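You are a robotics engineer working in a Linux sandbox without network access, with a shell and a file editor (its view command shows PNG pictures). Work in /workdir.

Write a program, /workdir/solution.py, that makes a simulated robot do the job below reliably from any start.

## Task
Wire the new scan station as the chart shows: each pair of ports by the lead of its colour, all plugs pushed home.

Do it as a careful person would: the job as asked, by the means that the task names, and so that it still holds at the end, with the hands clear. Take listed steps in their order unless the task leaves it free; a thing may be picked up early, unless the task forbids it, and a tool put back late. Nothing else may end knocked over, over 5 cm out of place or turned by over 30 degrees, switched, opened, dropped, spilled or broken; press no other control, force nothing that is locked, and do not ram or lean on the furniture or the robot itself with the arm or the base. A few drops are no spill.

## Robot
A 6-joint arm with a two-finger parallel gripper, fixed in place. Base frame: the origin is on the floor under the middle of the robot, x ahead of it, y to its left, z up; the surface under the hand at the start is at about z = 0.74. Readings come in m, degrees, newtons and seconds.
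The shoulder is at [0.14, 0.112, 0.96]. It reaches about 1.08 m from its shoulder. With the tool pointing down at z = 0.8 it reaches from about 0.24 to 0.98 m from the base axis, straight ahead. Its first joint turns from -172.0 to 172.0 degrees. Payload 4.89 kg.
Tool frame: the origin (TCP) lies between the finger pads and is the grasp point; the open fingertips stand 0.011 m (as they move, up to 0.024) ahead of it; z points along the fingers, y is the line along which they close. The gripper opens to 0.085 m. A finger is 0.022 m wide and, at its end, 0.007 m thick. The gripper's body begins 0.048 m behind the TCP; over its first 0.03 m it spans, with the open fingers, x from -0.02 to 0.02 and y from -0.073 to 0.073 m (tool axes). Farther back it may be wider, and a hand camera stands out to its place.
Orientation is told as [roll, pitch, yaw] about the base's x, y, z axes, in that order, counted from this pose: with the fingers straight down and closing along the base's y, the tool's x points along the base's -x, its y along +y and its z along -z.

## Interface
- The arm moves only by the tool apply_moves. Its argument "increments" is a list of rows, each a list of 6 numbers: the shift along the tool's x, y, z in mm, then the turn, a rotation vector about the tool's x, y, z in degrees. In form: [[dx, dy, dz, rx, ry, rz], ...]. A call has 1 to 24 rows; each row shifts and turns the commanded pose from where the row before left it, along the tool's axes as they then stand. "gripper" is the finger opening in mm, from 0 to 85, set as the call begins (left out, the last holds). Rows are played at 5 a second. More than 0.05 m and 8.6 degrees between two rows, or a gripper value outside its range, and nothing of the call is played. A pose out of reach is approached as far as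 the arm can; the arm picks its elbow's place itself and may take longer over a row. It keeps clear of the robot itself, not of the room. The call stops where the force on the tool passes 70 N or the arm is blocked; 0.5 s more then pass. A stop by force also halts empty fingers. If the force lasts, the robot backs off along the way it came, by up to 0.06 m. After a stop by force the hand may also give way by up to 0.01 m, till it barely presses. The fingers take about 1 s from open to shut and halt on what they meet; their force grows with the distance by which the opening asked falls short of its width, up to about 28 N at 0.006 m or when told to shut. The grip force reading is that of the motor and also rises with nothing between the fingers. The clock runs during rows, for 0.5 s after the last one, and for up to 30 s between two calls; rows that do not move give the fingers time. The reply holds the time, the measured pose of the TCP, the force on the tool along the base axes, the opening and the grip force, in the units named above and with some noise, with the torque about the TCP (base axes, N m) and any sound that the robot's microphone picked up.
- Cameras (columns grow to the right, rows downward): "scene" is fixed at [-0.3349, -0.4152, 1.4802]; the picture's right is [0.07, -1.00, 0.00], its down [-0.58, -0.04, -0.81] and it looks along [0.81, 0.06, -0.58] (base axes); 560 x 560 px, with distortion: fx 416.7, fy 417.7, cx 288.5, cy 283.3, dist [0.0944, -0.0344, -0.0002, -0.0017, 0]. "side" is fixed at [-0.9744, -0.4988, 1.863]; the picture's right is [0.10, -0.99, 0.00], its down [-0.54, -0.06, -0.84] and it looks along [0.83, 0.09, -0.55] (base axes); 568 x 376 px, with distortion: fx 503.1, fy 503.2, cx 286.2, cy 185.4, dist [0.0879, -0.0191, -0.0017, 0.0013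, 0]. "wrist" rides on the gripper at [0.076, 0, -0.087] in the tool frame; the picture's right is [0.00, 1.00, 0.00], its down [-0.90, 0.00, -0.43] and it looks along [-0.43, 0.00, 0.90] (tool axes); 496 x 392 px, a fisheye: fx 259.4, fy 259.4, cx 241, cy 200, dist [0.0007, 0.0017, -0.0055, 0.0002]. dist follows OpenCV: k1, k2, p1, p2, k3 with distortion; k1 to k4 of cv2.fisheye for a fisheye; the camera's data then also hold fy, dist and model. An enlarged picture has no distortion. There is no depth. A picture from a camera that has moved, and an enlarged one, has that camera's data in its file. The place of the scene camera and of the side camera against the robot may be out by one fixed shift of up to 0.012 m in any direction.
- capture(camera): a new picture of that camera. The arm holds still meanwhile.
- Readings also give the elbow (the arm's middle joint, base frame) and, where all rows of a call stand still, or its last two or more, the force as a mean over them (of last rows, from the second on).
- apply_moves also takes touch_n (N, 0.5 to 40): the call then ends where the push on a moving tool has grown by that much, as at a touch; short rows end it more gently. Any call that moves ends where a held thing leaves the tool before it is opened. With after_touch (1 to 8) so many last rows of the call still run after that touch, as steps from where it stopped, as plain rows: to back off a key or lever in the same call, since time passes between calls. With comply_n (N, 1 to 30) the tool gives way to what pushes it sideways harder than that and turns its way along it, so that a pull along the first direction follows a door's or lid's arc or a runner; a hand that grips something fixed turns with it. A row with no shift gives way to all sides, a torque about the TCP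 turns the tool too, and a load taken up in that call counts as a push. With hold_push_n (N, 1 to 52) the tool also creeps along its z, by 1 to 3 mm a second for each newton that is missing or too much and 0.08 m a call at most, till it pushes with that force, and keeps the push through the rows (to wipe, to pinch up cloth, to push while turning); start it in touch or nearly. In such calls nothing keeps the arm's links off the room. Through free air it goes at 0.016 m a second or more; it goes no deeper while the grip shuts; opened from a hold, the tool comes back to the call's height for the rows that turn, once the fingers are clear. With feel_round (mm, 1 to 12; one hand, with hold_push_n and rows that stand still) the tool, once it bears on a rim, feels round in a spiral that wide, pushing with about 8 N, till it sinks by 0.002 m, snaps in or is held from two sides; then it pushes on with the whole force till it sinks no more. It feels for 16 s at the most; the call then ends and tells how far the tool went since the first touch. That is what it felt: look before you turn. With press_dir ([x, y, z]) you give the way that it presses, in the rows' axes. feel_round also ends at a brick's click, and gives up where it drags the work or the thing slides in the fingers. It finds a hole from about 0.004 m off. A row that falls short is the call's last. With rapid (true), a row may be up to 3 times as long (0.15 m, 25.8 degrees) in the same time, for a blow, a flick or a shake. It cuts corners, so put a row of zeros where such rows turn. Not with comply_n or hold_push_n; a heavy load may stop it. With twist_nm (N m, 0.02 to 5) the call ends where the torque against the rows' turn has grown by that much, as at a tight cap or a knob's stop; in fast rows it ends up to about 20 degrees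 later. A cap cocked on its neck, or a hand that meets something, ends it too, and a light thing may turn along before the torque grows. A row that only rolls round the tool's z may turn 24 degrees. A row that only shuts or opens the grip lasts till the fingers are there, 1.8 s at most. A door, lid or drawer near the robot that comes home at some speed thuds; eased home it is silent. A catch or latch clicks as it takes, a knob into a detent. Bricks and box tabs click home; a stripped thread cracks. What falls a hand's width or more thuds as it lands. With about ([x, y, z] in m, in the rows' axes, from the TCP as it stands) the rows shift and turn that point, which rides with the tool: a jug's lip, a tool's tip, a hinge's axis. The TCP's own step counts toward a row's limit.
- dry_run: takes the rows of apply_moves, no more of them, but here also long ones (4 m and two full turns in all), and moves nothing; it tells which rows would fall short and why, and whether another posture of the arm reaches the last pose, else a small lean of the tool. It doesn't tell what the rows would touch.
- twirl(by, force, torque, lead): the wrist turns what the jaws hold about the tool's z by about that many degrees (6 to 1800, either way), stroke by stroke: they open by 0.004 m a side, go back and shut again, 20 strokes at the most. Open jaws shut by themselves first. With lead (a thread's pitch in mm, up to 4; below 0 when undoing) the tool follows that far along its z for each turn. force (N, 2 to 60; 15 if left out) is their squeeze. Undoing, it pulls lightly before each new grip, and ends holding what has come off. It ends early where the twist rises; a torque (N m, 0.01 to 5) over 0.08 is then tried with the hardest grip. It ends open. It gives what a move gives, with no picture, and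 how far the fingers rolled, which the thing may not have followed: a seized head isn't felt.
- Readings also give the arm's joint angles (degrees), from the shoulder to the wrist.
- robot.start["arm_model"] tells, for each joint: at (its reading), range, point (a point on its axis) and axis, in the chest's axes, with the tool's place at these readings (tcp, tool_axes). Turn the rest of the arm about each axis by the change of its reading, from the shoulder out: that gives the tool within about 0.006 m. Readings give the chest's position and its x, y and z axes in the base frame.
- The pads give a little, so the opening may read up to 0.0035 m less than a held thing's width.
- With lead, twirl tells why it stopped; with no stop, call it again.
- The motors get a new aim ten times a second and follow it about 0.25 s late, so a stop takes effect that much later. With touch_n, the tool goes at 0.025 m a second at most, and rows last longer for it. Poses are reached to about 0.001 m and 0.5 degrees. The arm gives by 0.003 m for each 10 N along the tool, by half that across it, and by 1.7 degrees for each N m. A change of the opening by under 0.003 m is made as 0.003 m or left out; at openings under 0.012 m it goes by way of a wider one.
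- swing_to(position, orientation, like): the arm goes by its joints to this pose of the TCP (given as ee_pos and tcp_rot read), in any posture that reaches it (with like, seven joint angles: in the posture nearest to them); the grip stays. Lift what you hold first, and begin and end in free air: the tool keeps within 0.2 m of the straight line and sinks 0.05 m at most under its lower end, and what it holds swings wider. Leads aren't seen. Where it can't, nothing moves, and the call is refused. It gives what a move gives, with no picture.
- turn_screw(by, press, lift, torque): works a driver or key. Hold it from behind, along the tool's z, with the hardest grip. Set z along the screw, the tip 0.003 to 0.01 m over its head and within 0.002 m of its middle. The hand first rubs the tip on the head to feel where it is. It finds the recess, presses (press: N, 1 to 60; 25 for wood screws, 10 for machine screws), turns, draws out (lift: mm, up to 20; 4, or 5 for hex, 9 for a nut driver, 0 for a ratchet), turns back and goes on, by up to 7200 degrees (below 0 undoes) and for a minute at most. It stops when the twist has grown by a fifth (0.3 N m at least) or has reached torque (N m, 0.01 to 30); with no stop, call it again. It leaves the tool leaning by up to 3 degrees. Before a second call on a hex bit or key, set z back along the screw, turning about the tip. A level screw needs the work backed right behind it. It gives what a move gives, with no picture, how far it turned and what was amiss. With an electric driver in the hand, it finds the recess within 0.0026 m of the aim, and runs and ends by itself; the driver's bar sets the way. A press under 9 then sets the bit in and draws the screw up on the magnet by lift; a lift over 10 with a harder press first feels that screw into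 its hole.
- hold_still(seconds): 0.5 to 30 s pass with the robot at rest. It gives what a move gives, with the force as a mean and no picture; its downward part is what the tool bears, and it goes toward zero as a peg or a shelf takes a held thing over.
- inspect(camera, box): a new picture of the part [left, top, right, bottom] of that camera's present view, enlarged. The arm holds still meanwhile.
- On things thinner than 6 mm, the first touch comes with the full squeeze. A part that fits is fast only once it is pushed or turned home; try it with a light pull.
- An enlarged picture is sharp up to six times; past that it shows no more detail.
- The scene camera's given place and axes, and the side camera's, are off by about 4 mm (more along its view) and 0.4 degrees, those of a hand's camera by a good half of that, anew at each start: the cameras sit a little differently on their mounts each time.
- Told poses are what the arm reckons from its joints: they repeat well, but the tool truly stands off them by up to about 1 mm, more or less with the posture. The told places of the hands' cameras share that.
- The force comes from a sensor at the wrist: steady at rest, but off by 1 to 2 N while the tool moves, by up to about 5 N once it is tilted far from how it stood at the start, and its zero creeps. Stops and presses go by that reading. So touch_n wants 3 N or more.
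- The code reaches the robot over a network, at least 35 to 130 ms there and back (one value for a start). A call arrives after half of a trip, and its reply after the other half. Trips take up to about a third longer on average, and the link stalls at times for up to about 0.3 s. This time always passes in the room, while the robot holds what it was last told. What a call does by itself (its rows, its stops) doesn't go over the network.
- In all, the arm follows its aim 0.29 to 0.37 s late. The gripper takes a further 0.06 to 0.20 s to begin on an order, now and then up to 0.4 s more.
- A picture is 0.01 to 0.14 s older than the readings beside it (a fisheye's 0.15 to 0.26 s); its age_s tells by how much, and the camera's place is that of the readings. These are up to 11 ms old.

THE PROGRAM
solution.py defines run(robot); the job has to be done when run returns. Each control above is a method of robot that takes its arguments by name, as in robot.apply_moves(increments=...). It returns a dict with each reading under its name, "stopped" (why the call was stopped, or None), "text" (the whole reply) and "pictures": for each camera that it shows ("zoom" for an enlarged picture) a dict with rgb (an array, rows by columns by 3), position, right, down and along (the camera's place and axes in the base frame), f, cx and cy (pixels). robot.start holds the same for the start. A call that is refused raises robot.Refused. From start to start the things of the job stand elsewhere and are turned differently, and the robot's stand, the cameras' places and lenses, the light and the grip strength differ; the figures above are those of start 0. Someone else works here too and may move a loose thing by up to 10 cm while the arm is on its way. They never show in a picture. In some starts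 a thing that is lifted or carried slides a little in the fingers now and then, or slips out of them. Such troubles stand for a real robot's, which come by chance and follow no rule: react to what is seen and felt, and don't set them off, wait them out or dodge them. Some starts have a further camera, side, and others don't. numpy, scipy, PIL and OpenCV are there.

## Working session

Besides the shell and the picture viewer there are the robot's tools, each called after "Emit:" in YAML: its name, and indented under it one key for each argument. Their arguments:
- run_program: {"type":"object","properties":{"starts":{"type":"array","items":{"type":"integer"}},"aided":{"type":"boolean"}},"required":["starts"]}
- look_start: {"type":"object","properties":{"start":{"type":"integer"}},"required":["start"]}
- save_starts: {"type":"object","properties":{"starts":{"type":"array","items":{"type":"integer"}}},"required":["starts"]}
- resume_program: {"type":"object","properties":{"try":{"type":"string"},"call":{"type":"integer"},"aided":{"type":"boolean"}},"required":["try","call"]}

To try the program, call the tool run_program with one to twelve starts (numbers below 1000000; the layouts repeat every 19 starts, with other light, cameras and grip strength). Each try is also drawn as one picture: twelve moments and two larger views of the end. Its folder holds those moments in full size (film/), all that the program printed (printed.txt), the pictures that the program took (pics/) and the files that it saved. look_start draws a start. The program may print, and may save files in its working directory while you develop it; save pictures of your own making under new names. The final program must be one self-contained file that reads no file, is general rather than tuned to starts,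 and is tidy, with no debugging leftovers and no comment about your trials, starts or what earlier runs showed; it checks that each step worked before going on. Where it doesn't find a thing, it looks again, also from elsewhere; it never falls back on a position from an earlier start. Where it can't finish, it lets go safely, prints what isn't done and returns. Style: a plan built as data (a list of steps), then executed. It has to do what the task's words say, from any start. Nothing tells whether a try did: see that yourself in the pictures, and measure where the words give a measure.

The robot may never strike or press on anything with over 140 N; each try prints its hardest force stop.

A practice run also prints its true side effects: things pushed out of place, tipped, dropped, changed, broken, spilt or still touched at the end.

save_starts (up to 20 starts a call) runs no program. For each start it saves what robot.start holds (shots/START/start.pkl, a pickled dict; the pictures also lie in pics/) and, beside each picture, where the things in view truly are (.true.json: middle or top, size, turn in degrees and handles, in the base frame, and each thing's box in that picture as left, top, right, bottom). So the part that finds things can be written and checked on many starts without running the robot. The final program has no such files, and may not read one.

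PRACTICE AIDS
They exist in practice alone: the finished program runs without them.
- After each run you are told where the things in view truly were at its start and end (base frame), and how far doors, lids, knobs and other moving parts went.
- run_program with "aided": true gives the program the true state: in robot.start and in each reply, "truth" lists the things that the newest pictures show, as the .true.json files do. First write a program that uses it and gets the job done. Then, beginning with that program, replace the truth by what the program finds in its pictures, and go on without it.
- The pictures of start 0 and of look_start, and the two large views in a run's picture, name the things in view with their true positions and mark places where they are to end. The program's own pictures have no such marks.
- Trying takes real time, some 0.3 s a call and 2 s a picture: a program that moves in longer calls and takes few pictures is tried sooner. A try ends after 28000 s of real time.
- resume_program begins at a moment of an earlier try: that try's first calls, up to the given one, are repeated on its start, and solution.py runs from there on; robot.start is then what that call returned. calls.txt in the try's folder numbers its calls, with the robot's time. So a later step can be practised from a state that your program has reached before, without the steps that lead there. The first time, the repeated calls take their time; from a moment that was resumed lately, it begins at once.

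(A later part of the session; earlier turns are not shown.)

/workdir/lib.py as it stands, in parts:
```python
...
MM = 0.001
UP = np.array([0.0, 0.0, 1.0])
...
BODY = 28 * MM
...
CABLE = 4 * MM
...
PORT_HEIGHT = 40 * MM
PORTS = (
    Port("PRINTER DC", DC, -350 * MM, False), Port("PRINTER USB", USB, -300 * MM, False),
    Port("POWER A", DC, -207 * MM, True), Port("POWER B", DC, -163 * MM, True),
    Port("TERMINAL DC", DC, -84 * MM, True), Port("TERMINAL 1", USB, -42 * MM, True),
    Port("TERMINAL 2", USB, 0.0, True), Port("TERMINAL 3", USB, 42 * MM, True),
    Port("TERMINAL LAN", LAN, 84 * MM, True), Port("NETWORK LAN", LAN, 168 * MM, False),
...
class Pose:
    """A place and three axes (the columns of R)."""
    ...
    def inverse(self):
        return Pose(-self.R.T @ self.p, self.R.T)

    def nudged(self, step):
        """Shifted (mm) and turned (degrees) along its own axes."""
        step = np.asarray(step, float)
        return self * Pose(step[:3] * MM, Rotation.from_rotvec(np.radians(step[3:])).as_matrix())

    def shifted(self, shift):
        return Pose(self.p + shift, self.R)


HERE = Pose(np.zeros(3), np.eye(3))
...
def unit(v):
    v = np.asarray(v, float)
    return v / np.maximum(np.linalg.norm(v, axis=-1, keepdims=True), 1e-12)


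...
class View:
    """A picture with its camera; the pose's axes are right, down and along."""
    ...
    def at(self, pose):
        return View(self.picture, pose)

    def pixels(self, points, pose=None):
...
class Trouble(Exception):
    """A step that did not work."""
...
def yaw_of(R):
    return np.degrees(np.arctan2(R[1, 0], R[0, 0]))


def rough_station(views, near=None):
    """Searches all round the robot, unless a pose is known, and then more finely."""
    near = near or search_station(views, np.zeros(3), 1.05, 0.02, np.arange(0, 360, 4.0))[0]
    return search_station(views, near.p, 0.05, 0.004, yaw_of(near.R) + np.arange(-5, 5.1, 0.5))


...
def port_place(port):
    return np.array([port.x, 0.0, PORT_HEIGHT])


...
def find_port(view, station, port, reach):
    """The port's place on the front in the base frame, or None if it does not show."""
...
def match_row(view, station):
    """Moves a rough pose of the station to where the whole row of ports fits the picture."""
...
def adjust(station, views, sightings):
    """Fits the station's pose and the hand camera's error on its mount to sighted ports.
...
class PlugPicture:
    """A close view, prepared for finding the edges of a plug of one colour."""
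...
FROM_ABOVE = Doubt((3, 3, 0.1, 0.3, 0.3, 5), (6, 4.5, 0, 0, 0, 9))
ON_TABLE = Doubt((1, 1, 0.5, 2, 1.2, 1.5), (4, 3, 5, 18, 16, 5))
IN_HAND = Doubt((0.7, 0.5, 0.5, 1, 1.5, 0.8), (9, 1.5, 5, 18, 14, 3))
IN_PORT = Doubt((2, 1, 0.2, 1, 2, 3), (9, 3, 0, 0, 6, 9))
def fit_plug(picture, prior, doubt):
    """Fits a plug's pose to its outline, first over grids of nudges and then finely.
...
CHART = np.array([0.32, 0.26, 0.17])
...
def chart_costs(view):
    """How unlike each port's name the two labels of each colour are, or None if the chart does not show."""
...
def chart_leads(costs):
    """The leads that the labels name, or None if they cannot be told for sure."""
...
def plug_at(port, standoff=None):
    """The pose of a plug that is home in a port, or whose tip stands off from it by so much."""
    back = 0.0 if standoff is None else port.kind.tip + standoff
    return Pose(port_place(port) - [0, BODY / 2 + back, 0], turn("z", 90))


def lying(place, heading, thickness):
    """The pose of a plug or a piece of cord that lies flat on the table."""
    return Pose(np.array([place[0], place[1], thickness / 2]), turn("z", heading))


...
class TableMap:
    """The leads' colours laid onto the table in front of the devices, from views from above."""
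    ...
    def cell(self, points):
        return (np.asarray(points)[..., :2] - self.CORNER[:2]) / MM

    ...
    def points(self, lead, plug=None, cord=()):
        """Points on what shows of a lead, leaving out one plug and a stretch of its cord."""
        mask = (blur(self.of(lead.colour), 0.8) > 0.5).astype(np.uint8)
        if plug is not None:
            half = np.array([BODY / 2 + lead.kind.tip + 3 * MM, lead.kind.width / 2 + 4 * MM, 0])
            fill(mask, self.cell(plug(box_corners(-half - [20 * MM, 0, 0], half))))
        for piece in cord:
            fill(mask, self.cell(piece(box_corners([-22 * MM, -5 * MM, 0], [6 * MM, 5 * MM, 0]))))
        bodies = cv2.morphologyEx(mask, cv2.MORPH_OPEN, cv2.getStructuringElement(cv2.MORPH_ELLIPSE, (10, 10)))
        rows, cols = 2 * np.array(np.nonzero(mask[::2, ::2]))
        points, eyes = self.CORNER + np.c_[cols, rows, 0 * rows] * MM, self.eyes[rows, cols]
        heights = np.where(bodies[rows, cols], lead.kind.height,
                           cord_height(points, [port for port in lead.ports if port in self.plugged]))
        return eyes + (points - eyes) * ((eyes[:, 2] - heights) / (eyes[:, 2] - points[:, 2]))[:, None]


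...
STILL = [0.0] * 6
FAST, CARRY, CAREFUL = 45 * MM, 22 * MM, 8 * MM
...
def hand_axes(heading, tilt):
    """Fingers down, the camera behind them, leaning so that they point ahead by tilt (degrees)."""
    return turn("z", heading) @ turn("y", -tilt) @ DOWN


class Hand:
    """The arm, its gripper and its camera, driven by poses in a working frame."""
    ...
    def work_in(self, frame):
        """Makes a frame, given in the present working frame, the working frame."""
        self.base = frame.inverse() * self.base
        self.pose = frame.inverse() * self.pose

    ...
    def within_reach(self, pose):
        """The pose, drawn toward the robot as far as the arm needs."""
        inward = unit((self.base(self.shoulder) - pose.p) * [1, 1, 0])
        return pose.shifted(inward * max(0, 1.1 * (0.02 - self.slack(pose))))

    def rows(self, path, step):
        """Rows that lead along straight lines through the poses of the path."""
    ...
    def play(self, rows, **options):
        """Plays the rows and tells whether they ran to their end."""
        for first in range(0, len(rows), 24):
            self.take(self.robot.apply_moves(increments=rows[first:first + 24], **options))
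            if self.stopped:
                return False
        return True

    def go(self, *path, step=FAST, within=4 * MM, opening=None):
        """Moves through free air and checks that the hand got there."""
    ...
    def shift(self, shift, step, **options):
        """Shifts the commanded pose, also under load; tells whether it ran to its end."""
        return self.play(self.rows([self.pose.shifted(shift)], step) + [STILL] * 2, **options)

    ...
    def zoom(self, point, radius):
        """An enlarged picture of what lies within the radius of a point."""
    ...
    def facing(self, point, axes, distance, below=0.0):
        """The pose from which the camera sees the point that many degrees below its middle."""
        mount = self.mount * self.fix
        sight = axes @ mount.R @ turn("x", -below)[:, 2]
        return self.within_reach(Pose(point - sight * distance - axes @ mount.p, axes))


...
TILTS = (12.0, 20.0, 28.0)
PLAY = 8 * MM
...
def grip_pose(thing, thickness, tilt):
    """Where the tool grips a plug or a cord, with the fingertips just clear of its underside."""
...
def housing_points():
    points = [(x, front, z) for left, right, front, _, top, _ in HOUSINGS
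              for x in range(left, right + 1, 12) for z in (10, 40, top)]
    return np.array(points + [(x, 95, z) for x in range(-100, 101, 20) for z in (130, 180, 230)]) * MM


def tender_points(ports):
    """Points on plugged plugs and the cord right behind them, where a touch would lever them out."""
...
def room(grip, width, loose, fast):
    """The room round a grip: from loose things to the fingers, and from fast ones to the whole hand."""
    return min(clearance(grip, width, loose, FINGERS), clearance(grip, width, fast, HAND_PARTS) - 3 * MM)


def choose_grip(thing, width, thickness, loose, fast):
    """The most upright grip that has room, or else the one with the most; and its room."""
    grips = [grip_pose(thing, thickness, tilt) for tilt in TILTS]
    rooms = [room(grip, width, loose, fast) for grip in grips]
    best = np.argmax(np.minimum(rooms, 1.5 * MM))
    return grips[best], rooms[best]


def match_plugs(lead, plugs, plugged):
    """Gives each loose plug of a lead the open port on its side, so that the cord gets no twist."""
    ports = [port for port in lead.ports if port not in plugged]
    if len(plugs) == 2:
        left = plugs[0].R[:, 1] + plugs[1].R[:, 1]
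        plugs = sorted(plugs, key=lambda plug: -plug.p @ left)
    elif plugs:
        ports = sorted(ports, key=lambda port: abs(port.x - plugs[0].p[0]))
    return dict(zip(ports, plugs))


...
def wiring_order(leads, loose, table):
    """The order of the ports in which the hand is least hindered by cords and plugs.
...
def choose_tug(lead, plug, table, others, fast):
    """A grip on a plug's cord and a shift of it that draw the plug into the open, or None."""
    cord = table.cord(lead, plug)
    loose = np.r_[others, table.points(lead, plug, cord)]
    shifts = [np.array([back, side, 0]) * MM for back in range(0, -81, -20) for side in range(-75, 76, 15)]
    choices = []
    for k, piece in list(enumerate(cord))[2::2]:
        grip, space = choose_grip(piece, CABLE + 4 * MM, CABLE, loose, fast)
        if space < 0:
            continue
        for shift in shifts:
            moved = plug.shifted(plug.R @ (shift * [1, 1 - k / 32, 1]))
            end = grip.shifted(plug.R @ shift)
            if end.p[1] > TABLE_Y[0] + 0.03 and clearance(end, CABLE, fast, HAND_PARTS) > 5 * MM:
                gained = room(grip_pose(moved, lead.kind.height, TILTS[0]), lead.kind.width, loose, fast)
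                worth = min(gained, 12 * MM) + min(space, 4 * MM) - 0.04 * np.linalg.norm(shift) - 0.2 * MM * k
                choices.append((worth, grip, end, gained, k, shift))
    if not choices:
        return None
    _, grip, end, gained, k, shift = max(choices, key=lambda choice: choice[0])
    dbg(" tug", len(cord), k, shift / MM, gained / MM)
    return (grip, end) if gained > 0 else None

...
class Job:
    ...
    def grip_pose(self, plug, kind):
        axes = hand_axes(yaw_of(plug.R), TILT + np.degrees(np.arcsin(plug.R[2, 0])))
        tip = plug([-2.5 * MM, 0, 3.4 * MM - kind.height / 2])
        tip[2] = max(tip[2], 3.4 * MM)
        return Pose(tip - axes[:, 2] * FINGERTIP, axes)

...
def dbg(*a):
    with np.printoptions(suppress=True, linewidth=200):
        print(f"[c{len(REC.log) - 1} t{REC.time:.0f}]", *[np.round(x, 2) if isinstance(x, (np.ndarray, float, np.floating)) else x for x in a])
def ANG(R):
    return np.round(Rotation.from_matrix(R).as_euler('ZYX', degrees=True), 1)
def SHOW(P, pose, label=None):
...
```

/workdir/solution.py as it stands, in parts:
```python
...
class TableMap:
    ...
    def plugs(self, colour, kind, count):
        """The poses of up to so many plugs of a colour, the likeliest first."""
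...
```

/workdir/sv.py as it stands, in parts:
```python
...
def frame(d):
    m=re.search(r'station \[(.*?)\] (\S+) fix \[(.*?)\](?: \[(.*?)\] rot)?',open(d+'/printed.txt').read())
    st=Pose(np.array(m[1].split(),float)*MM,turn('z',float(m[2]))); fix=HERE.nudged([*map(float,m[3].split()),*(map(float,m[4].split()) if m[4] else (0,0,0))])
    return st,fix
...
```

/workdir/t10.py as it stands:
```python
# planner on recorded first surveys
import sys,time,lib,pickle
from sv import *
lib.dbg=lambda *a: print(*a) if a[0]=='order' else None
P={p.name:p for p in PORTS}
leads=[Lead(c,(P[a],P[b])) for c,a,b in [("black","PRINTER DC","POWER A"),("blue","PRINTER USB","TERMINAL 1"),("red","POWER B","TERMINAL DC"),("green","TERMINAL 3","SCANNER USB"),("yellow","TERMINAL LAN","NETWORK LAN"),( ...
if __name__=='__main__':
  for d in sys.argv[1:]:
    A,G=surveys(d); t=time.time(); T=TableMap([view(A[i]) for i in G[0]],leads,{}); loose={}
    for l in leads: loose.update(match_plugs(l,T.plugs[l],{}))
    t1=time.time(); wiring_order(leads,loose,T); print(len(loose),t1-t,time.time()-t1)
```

```bash
cd /workdir; python3 - <<'E'
s=open('src/e_table.py').read()
s=s.replace('''            half = np.array([BODY / 2 + lead.kind.tip + 3 * MM, lead.kind.width / 2 + 4 * MM, 0])
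''','''            col, row = self.cell(plug.p).astype(int)
            sight = self.eyes[row, col] - plug.p
            smear = 3.5 * MM + 9 * MM * np.hypot(*sight[:2]) / sight[2]
            half = np.array([BODY / 2 + lead.kind.tip + smear, lead.kind.width / 2 + smear, 0])
''')
open('src/e_table.py','w').write(s)
E
cat > src/m_main.py <<'E'


# ------------------------------------------------------------------------------ the job

AHEAD = 90.0
CARRY_HEIGHT = 72 * MM
CLEAR_HEIGHT = 0.16
STIFFNESS = 3.1 / MM
HARDEST_PUSH = 38.0
TRIES_PER_PORT = 6


@dataclass(frozen=True)
class Step:
    """One step of a plan: a method of Job and its arguments."""
    action: object
    arguments: tuple = ()


class Job:
    """What is known of the station, and the steps that can be taken at it."""

    def __init__(self, robot):
        self.start = robot.start
        self.hand = Hand(robot)
        self.leads = []
        self.plugged = {}
        self.unseated = {}
        self.unchecked = set()
        self.tries = Counter()
        self.table = None

    def execute(self, plan):
        for step in plan:
            step.action(self, *step.arguments)

    def travel(self, goal, **options):
        """Goes to a pose by way of a height at which the hand is clear of everything."""
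        hand = self.hand
        height = max(CLEAR_HEIGHT, min(hand.pose.p[2], goal.p[2]))
        ways = [hand.within_reach(pose.shifted(UP * (height - pose.p[2])))
                for pose in (hand.pose, goal) if pose.p[2] < height - 0.01]
        hand.go(*ways, goal, **options)

    def look_down(self, x, y, distance, radius, below=-20):
        aim = np.array([x, min(y, -0.06), 0])
        self.travel(self.hand.facing(aim, hand_axes(AHEAD, 0), distance, below))
        return self.hand.zoom(aim, radius)

    # ---- getting to know the station

    def find_station(self):
        hand = self.hand
        views = [View(picture) for picture in self.start["pictures"].values()]
        for x in (0.0, -0.12, 0.12):
            station, _ = rough_station(views)
            hand.work_in(hand.base * station)
            hand.go(hand.facing([x, -0.02, 0], hand_axes(AHEAD, 0), 0.55), opening=0.085)
            view = hand.picture()
            views.append(view.at(hand.base.inverse() * view.pose))
            station, score = rough_station(views[-1:], station)
            dbg("rough", score)
            if score > 0.3:
                hand.work_in(hand.base * station)
                middle = np.array([x, 0, PORT_HEIGHT])
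                hand.go(hand.facing(middle, hand_axes(AHEAD, 25), 0.3))
                row = match_row(hand.zoom(middle, 0.15), HERE)
                if row is not None:
                    return hand.work_in(row)
        raise Trouble("the station was not found")

    def measure_ports(self):
        hand = self.hand
        for distance in (0.26, 0.22):
            views, sightings = [], []
            for x, swing, tilt in ((-0.11, 0, 20), (-0.25, 30, 15), (-0.285, 0, 20), (-0.15, -30, 40),
                                   (0.084, 0, 20), (0.15, 30, 40), (0.27, 0, 20), (0.22, -30, 15)):
                aim = np.array([x, 0, PORT_HEIGHT])
                hand.go(hand.facing(aim, hand_axes(AHEAD + swing, tilt), distance))
                views.append(hand.zoom(aim, 0.125))
                found = {port: find_port(views[-1], HERE, port, 7 * MM) for port in PORTS}
                sightings.append({port: views[-1].pixels(place) for port, place in found.items() if place is not None})
            station, fix, _ = adjust(HERE, views, sightings)
            hand.work_in(station)
            hand.fix = hand.fix * fix
            dbg("station", hand.base.inverse().p / MM, yaw_of(hand.base.inverse().R), "fix", hand.fix.p / MM, np.degrees(Rotation.from_matrix(hand.fix.R).as_rotvec()), "rot", [len(s) for s in sightings])
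            if sum(map(len, sightings)) >= 2 * len(PORTS):
                return
        raise Trouble("the ports could not be measured")

    def read_chart(self):
        hand = self.hand
        for aside, tilt, distance, radius in ((0, 40, 0.5, 0.25), (0, 35, 0.55, 0.34),
                                              (-0.1, 40, 0.55, 0.34), (0.1, 45, 0.55, 0.34)):
            aim = CHART + [aside, 0, 0]
            self.travel(hand.facing(aim, hand_axes(AHEAD, tilt), distance, -4))
            costs = chart_costs(hand.zoom(aim, radius))
            self.leads = [] if costs is None else chart_leads(costs) or []
            dbg("chart", [(l.colour, l.ports[0].name, l.ports[1].name) for l in self.leads])
            if self.leads:
                return
        raise Trouble("the chart could not be read")

    def survey(self, aside=0.0, below=-22):
        """Maps the table; returns the map and the loose plug for each open port whose plug shows."""
        places = sorted((0.33, 0.02, -0.3), reverse=self.hand.pose.p[0] > 0)
        table = TableMap([self.look_down(x + aside, -0.15, 0.45, 0.2, below) for x in places], self.leads, self.plugged)
        loose = {}
        for lead in self.leads:
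            loose.update(match_plugs(lead, table.plugs[lead], self.plugged))
        return table, loose

    def check_ports(self):
        """Looks at the ports that have been worked on, to see which plugs are home."""
        if "pop" in self.hand.heard:
            self.hand.heard.discard("pop")
            self.unchecked |= set(self.plugged)
        for middle in sorted((-0.256, 0.0, 0.264), reverse=self.hand.pose.p[0] > 0):
            jobs = [(lead, port) for lead in self.leads for port in lead.ports
                    if port in self.unchecked and abs(port.x - middle) < 0.1 + (middle > 0) * 0.001]
            view = self.look_down(middle, -0.06, 0.3, 0.115) if jobs else None
            for lead, port in jobs:
                plug = self.plug_in_port(view, lead, port)
                if port not in self.plugged or plug is None or plug.p[1] < plug_at(port).p[1] - 1.5 * MM:
                    plug = self.plug_in_port(self.look_down(port.x, -0.06, 0.24, 0.05, -15), lead, port)
                if port not in self.plugged or plug is None or plug.p[1] < plug_at(port).p[1] - 2 * MM:
                    self.plugged.pop(port, None)
                    if plug is not None:
                        self.unseated[port] = plug
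                self.unchecked.discard(port)

    def plug_in_port(self, view, lead, port):
        picture = PlugPicture(view, lead.colour, lead.kind, self.table)
        plug, support = fit_plug(picture, plug_at(port), IN_PORT)
        dbg(" in port", port.name, (plug.p - plug_at(port).p) / MM, ANG(plug.R), support); SHOW(picture, plug)
        return plug if support > 0.5 else None

    # ---- handling a plug

    def examine(self, lead, near):
        """Looks at a loose plug from above; returns its pose, the map, and what lies round it."""
        view = self.look_down(near[0], near[1] - 0.02, 0.3, 0.115)
        table = TableMap([view], self.leads, self.plugged)
        if not table.plugs[lead]:
            raise Trouble(f"the {lead.colour} plug is not where it was")
        guess = min(table.plugs[lead], key=lambda plug: np.linalg.norm(plug.p - near))
        picture = PlugPicture(view, lead.colour, lead.kind, table.table)
        plug, support = fit_plug(picture, guess, FROM_ABOVE)
        dbg(" above", plug.p / MM, ANG(plug.R), support, "moved", (plug.p - near) / MM); SHOW(picture, plug)
        if len(set(lead.ports) - set(self.plugged)) > 1 and np.linalg.norm(plug.p - near) > 25 * MM:
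            raise Trouble(f"the {lead.colour} lead has moved")
        self.table = table.table
        return plug if support > 0.4 else guess, table

    def descend(self, grip):
        """Lowers the open fingers to a grip, feeling for anything in their way."""
        hand = self.hand
        hand.go(grip.nudged([0, 0, -16, 0, 0, 0]), step=CARRY, within=1 * MM)
        hand.play(hand.rows([grip], 4 * MM) + [STILL] * 2, touch_n=6)
        dbg(" landed", hand.stopped is None, (hand.pose.p - grip.p) / MM)
        if np.linalg.norm(hand.pose.p - grip.p) > 2 * MM:
            raise Trouble("a finger landed on something")

    def let_go(self, width):
        """Opens the fingers a little and draws them up along their length."""
        hand = self.hand
        hand.grip(width + PLAY)
        hand.go(hand.pose.nudged([0, 0, -48, 0, 0, 0]), step=CARRY)

    def tug(self, grip, end):
        """Takes a lead by its cord and draws it over the table."""
        hand, width = self.hand, CABLE + 4 * MM
        self.travel(grip.nudged([0, 0, -48, 0, 0, 0]), opening=width + PLAY)
        try:
            self.descend(grip)
            hand.grip(0)
            dbg(" cord", hand.opening / MM)
            hand.go(grip.shifted(2 * MM * UP), end.shifted(2 * MM * UP), step=CAREFUL)
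        finally:
            self.let_go(width)

    def clear_plug(self, lead, near, stubborn):
        """Finds a loose plug and draws it into the open if need be; returns its pose and a tilt to grip it at."""
        fast = np.r_[housing_points(), tender_points(self.plugged)]
        for tugs in itertools.count():
            plug, table = self.examine(lead, near)
            others = np.concatenate([table.points(other) for other in self.leads if other is not lead])
            loose = np.r_[others, table.points(lead, plug)]
            tilt, space = choose_tilt(plug, lead.kind.width, lead.kind.height, loose, fast)
            dbg(" room", tilt, space / MM)
            if space > 0 and not (stubborn and tugs == 0):
                return plug, tilt
            tug = choose_tug(lead, plug, table, others, fast) if tugs < 3 else None
            if tug is None:
                tilt, space = choose_tilt(plug, lead.kind.width, lead.kind.height, loose[:0], fast)
                if space > 0:
                    return plug, tilt
                raise Trouble(f"there is no room to grip the {lead.colour} plug")
            grip, end = tug
            self.tug(grip, end)
            near = plug.p + end.p - grip.p

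    def pick(self, lead, plug, tilt):
        """Grips a plug after a close look; returns its pose in the tool's frame."""
        hand, kind = self.hand, lead.kind
        self.travel(grip_pose(plug, kind.height, tilt).nudged([0, 0, -48, 0, 0, 0]), opening=kind.width + PLAY)
        picture = PlugPicture(hand.zoom(plug.p, 0.036), lead.colour, kind, self.table)
        plug, support = fit_plug(picture, plug, ON_TABLE)
        dbg(" close", plug.p / MM, ANG(plug.R), support); SHOW(picture, plug)
        if support < 0.55:
            raise Trouble(f"the {lead.colour} plug does not show clearly")
        self.descend(grip_pose(plug, kind.height, tilt))
        hand.grip(0)
        held = hand.pose.inverse() * plug
        dbg(" grip", hand.opening / MM, held.p / MM)
        if abs(hand.opening - kind.width) > 1.5 * MM:
            raise Trouble("the fingers do not hold the plug alone")
        ahead = unit(held.R[:, 0] * [1, 0, 1])
        return Pose(held.p * [1, 0, 1], np.array([ahead, [0, 1, 0], np.cross(ahead, [0, 1, 0])]).T)

    def holds(self, kind):
        return abs(self.hand.opening - kind.width) < 3 * MM

    def carry(self, held, goal):
        """Takes the held plug back from the fronts, over the other plugs and down to a pose."""
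        hand = self.hand
        plug = hand.pose * held
        back = plug.shifted([0, min(0, -45 * MM - plug.p[1]), 0])
        over = Pose(np.array([goal.p[0], min(goal.p[1], -60 * MM), CARRY_HEIGHT]), goal.R)
        path = back, back.shifted(UP * (CARRY_HEIGHT - back.p[2])), over, goal
        hand.go(*[pose * held.inverse() for pose in path], step=CARRY)

    def measure_held(self, lead, held):
        """Measures how the plug sits in the fingers; returns that pose and the picture."""
        hand = self.hand
        guess = hand.pose * held
        view = hand.zoom(guess([4 * MM, 0, 0]), 0.03)
        picture = PlugPicture(view, lead.colour, lead.kind, self.table, held=True)
        plug, support = fit_plug(picture, guess, IN_HAND)
        change = guess.inverse() * plug
        turned = np.degrees(Rotation.from_matrix(change.R).magnitude())
        dbg(" held", change.p / MM, ANG(change.R), support); SHOW(picture, plug)
        if not self.holds(lead.kind) or support < 0.55:
            raise Trouble(f"the {lead.colour} plug does not show in the fingers")
        if turned > 6 or abs(change.p[2]) > 2.5 * MM or change.p[0] < -3.5 * MM:
            raise Trouble(f"the {lead.colour} plug has slid in the fingers")
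        return hand.pose.inverse() * plug, view

    def push_home(self, kind, held):
        """Pushes the plug into the port ahead of it, eases off, and tells whether it snapped home."""
        hand = self.hand
        free = hand.force
        hand.heard.discard("snap")

        def depth():
            return (hand.pose * held)([BODY / 2 + kind.tip, 0, 0])[1]

        def push():
            return (free - hand.force)[1]

        hand.shift([0, 8 * MM, 0], 2 * MM)
        dbg(" push", depth() / MM, hand.force - free, hand.heard)
        entered = push() < 9 or depth() > 3 * MM
        for _ in range(9):
            if "snap" in hand.heard or not entered or push() > HARDEST_PUSH - 3 or depth() > kind.tip + 4 * MM:
                break
            hand.shift([0, min(5 * MM, (HARDEST_PUSH - push()) / STIFFNESS), 0], 2 * MM)
            dbg(" push", depth() / MM, hand.force - free, hand.heard)
        for _ in range(3):
            if push() < 4:
                break
            hand.shift([0, (2 - push()) / STIFFNESS, 0], 4 * MM)
            dbg(" ease", depth() / MM, hand.force - free, hand.heard)
        return "snap" in hand.heard

    def insert(self, lead, port, held):
        hand = self.hand
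        self.carry(held, plug_at(port, 16 * MM))
        for lift in (0, 1.2 * MM, -1.2 * MM):
            seat, view = self.measure_held(lead, held)
            seen = find_port(view, HERE, port, 2.5 * MM)
            offset = lift * UP + (0 if seen is None else seen - port_place(port))
            dbg(" port", seen is not None, offset / MM)
            hand.go(plug_at(port, 3 * MM).shifted(offset) * seat.inverse(), step=CAREFUL, within=0.35 * MM)
            self.unchecked.add(port)
            if self.push_home(lead.kind, seat):
                self.plugged[port] = lead.colour
                self.unchecked.discard(port)
                return
            hand.go(plug_at(port, 16 * MM) * seat.inverse(), step=CAREFUL)
        raise Trouble(f"the {lead.colour} plug does not go into {port.name}")

    def lay_down(self, lead, held, place):
        """Puts the held plug back on the table, feeling for it."""
        hand = self.hand
        goal = lying([place.p[0], min(place.p[1], -50 * MM)], yaw_of(place.R), lead.kind.height)
        self.carry(held, goal.shifted(12 * MM * UP))
        hand.shift(-11.5 * MM * UP, 4 * MM, touch_n=4)

    def plug_in(self, lead, port, plug, tilt):
        """Takes a plug to its port; if that fails, leaves it on the table."""
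        held = None
        try:
            held = self.pick(lead, plug, tilt)
            self.insert(lead, port, held)
        except Trouble:
            if held is not None and self.holds(lead.kind):
                self.lay_down(lead, held, plug)
            raise
        finally:
            self.let_go(lead.kind.width)

    # ---- the steps of the wiring

    def connect(self, lead, port, near):
        dbg("==", lead.colour, port.name, near / MM)
        self.tries[port] += 1
        self.plug_in(lead, port, *self.clear_plug(lead, near, stubborn=self.tries[port] in (3, 5)))
        if "pop" in self.hand.heard:
            raise Trouble("a plug has come out")

    def reseat(self, lead, port):
        dbg("== reseat", lead.colour, port.name)
        self.tries[port] += 1
        self.unchecked.add(port)
        self.plug_in(lead, port, self.unseated.pop(port), TILTS[0])

    def open_ports(self):
        return [(lead, port) for lead in self.leads for port in lead.ports
                if port not in self.plugged and self.tries[port] < TRIES_PER_PORT]

    def wiring_plan(self):
        """The steps that come next: unseated plugs first, or else up to the next finished lead."""
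        self.check_ports()
        ports = self.open_ports()
        plan = [Step(Job.reseat, (lead, port)) for lead, port in ports if port in self.unseated]
        if plan or not ports:
            return plan
        for aside, below in ((0.0, -22), (0.1, -10), (-0.1, -16)):
            table, loose = self.survey(aside, below)
            if all(port in loose for _, port in ports):
                break
        for _, port in ports:
            self.tries[port] += port not in loose
        done = set(self.plugged)
        for lead, port in wiring_order(self.leads, {port: loose[port] for _, port in ports if port in loose}, table):
            plan.append(Step(Job.connect, (lead, port, loose[port].p)))
            done.add(port)
            if done >= set(lead.ports):
                break
        return plan

    def wire(self):
        """Plans and plugs until a look at all ports shows every plug home, or nothing more can be tried."""
        checked = False
        while self.open_ports() or not checked:
            checked = not self.open_ports()
            if checked:
                self.unchecked |= set(self.plugged)
            try:
                self.execute(self.wiring_plan())
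            except Trouble as trouble:
                print(f"Trying again: {trouble}.")
                dbg("TROUBLE", trouble)

    def stand_clear(self):
        self.travel(self.hand.facing(np.array([0, -0.15, 0]), hand_axes(AHEAD, 0), 0.45, -22))


PLAN = (Step(Job.find_station), Step(Job.measure_ports), Step(Job.read_chart), Step(Job.wire), Step(Job.stand_clear))


def run(robot):
    job = Job(robot)
    try:
        job.execute(PLAN)
    except Trouble as trouble:
        print(f"Stopped: {trouble}.")
    missing = [port.name for port in PORTS if port not in job.plugged]
    print("Not plugged: " + ", ".join(missing) if missing else "All plugs are home.")
E
python3 - <<'E'
s=open('/workdir/src/g_room.py').read()
old=s[s.index("def choose_grip"):s.index("def match_plugs")]
s=s.replace(old,'''def choose_tilt(thing, width, thickness, loose, fast):
    """The least tilt at which a grip has room, or else the one with the most; and that room."""
    rooms = [room(grip_pose(thing, thickness, tilt), width, loose, fast) for tilt in TILTS]
    best = np.argmax(np.minimum(rooms, 1.5 * MM))
    return TILTS[best], rooms[best]


''').replace('''        grip, space = choose_grip(piece, CABLE + 4 * MM, CABLE, loose, fast)
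        if space < 0:
            continue
''','''        tilt, space = choose_tilt(piece, CABLE + 4 * MM, CABLE, loose, fast)
        if space < 0:
            continue
        grip = grip_pose(piece, CABLE, tilt)
''')
open('/workdir/src/g_room.py','w').write(s)
E
cat build.sh; sh build.sh; python3 t10.py runs/008_start14; python3 -m pyflakes lib.py 2>&1 | head
```

```text
#!/bin/bash
cd /workdir; cat src/[a-z]_*.py > lib.py; cp lib.py solution.py
order [('yellow', 'TERMINAL LAN', 0.0), ('yellow', 'NETWORK LAN', 0.0), ('green', 'TERMINAL 3', 0.21), ('green', 'SCANNER USB', 1.98), ('red', 'TERMINAL DC', 0.0), ('blue', 'TERMINAL 1', 0.56), ('blue', 'PRINTER USB', 0.05), ('red', 'POWER B', 0.0), ('black', 'POWER A', 0.27), ('black', 'PRINTER DC', 0.0), ('white', 'TERMINAL 2', 0.13), ('white', 'SCALE USB', 0.33)]
12 1.014540195465088 0.8111765384674072
python3.13: No module named pyflakes
```

```bash
cd /workdir; python3 - <<'E'
s=open('/workdir/src/m_main.py').read()
old=s[s.index("    def wire(self)"):s.index("    def stand_clear")]
s=s.replace(old,'''    def wire(self):
        """Plans and plugs until a look at all ports shows every plug home, or nothing more can be tried."""
        for _ in range(ROUNDS):
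            finishing = not self.open_ports()
            if finishing:
                self.unchecked |= set(self.plugged)
            try:
                plan = self.wiring_plan()
                if finishing and not self.open_ports():
                    return
                self.execute(plan)
            except Trouble as trouble:
                print(f"Trying again: {trouble}.")
                dbg("TROUBLE", trouble)

''').replace("TRIES_PER_PORT = 6\n","TRIES_PER_PORT = 6\nROUNDS = 20\n")
open('/workdir/src/m_main.py','w').write(s)
E
sh build.sh; python3 -c "import lib"
```

```text
(no output)
```

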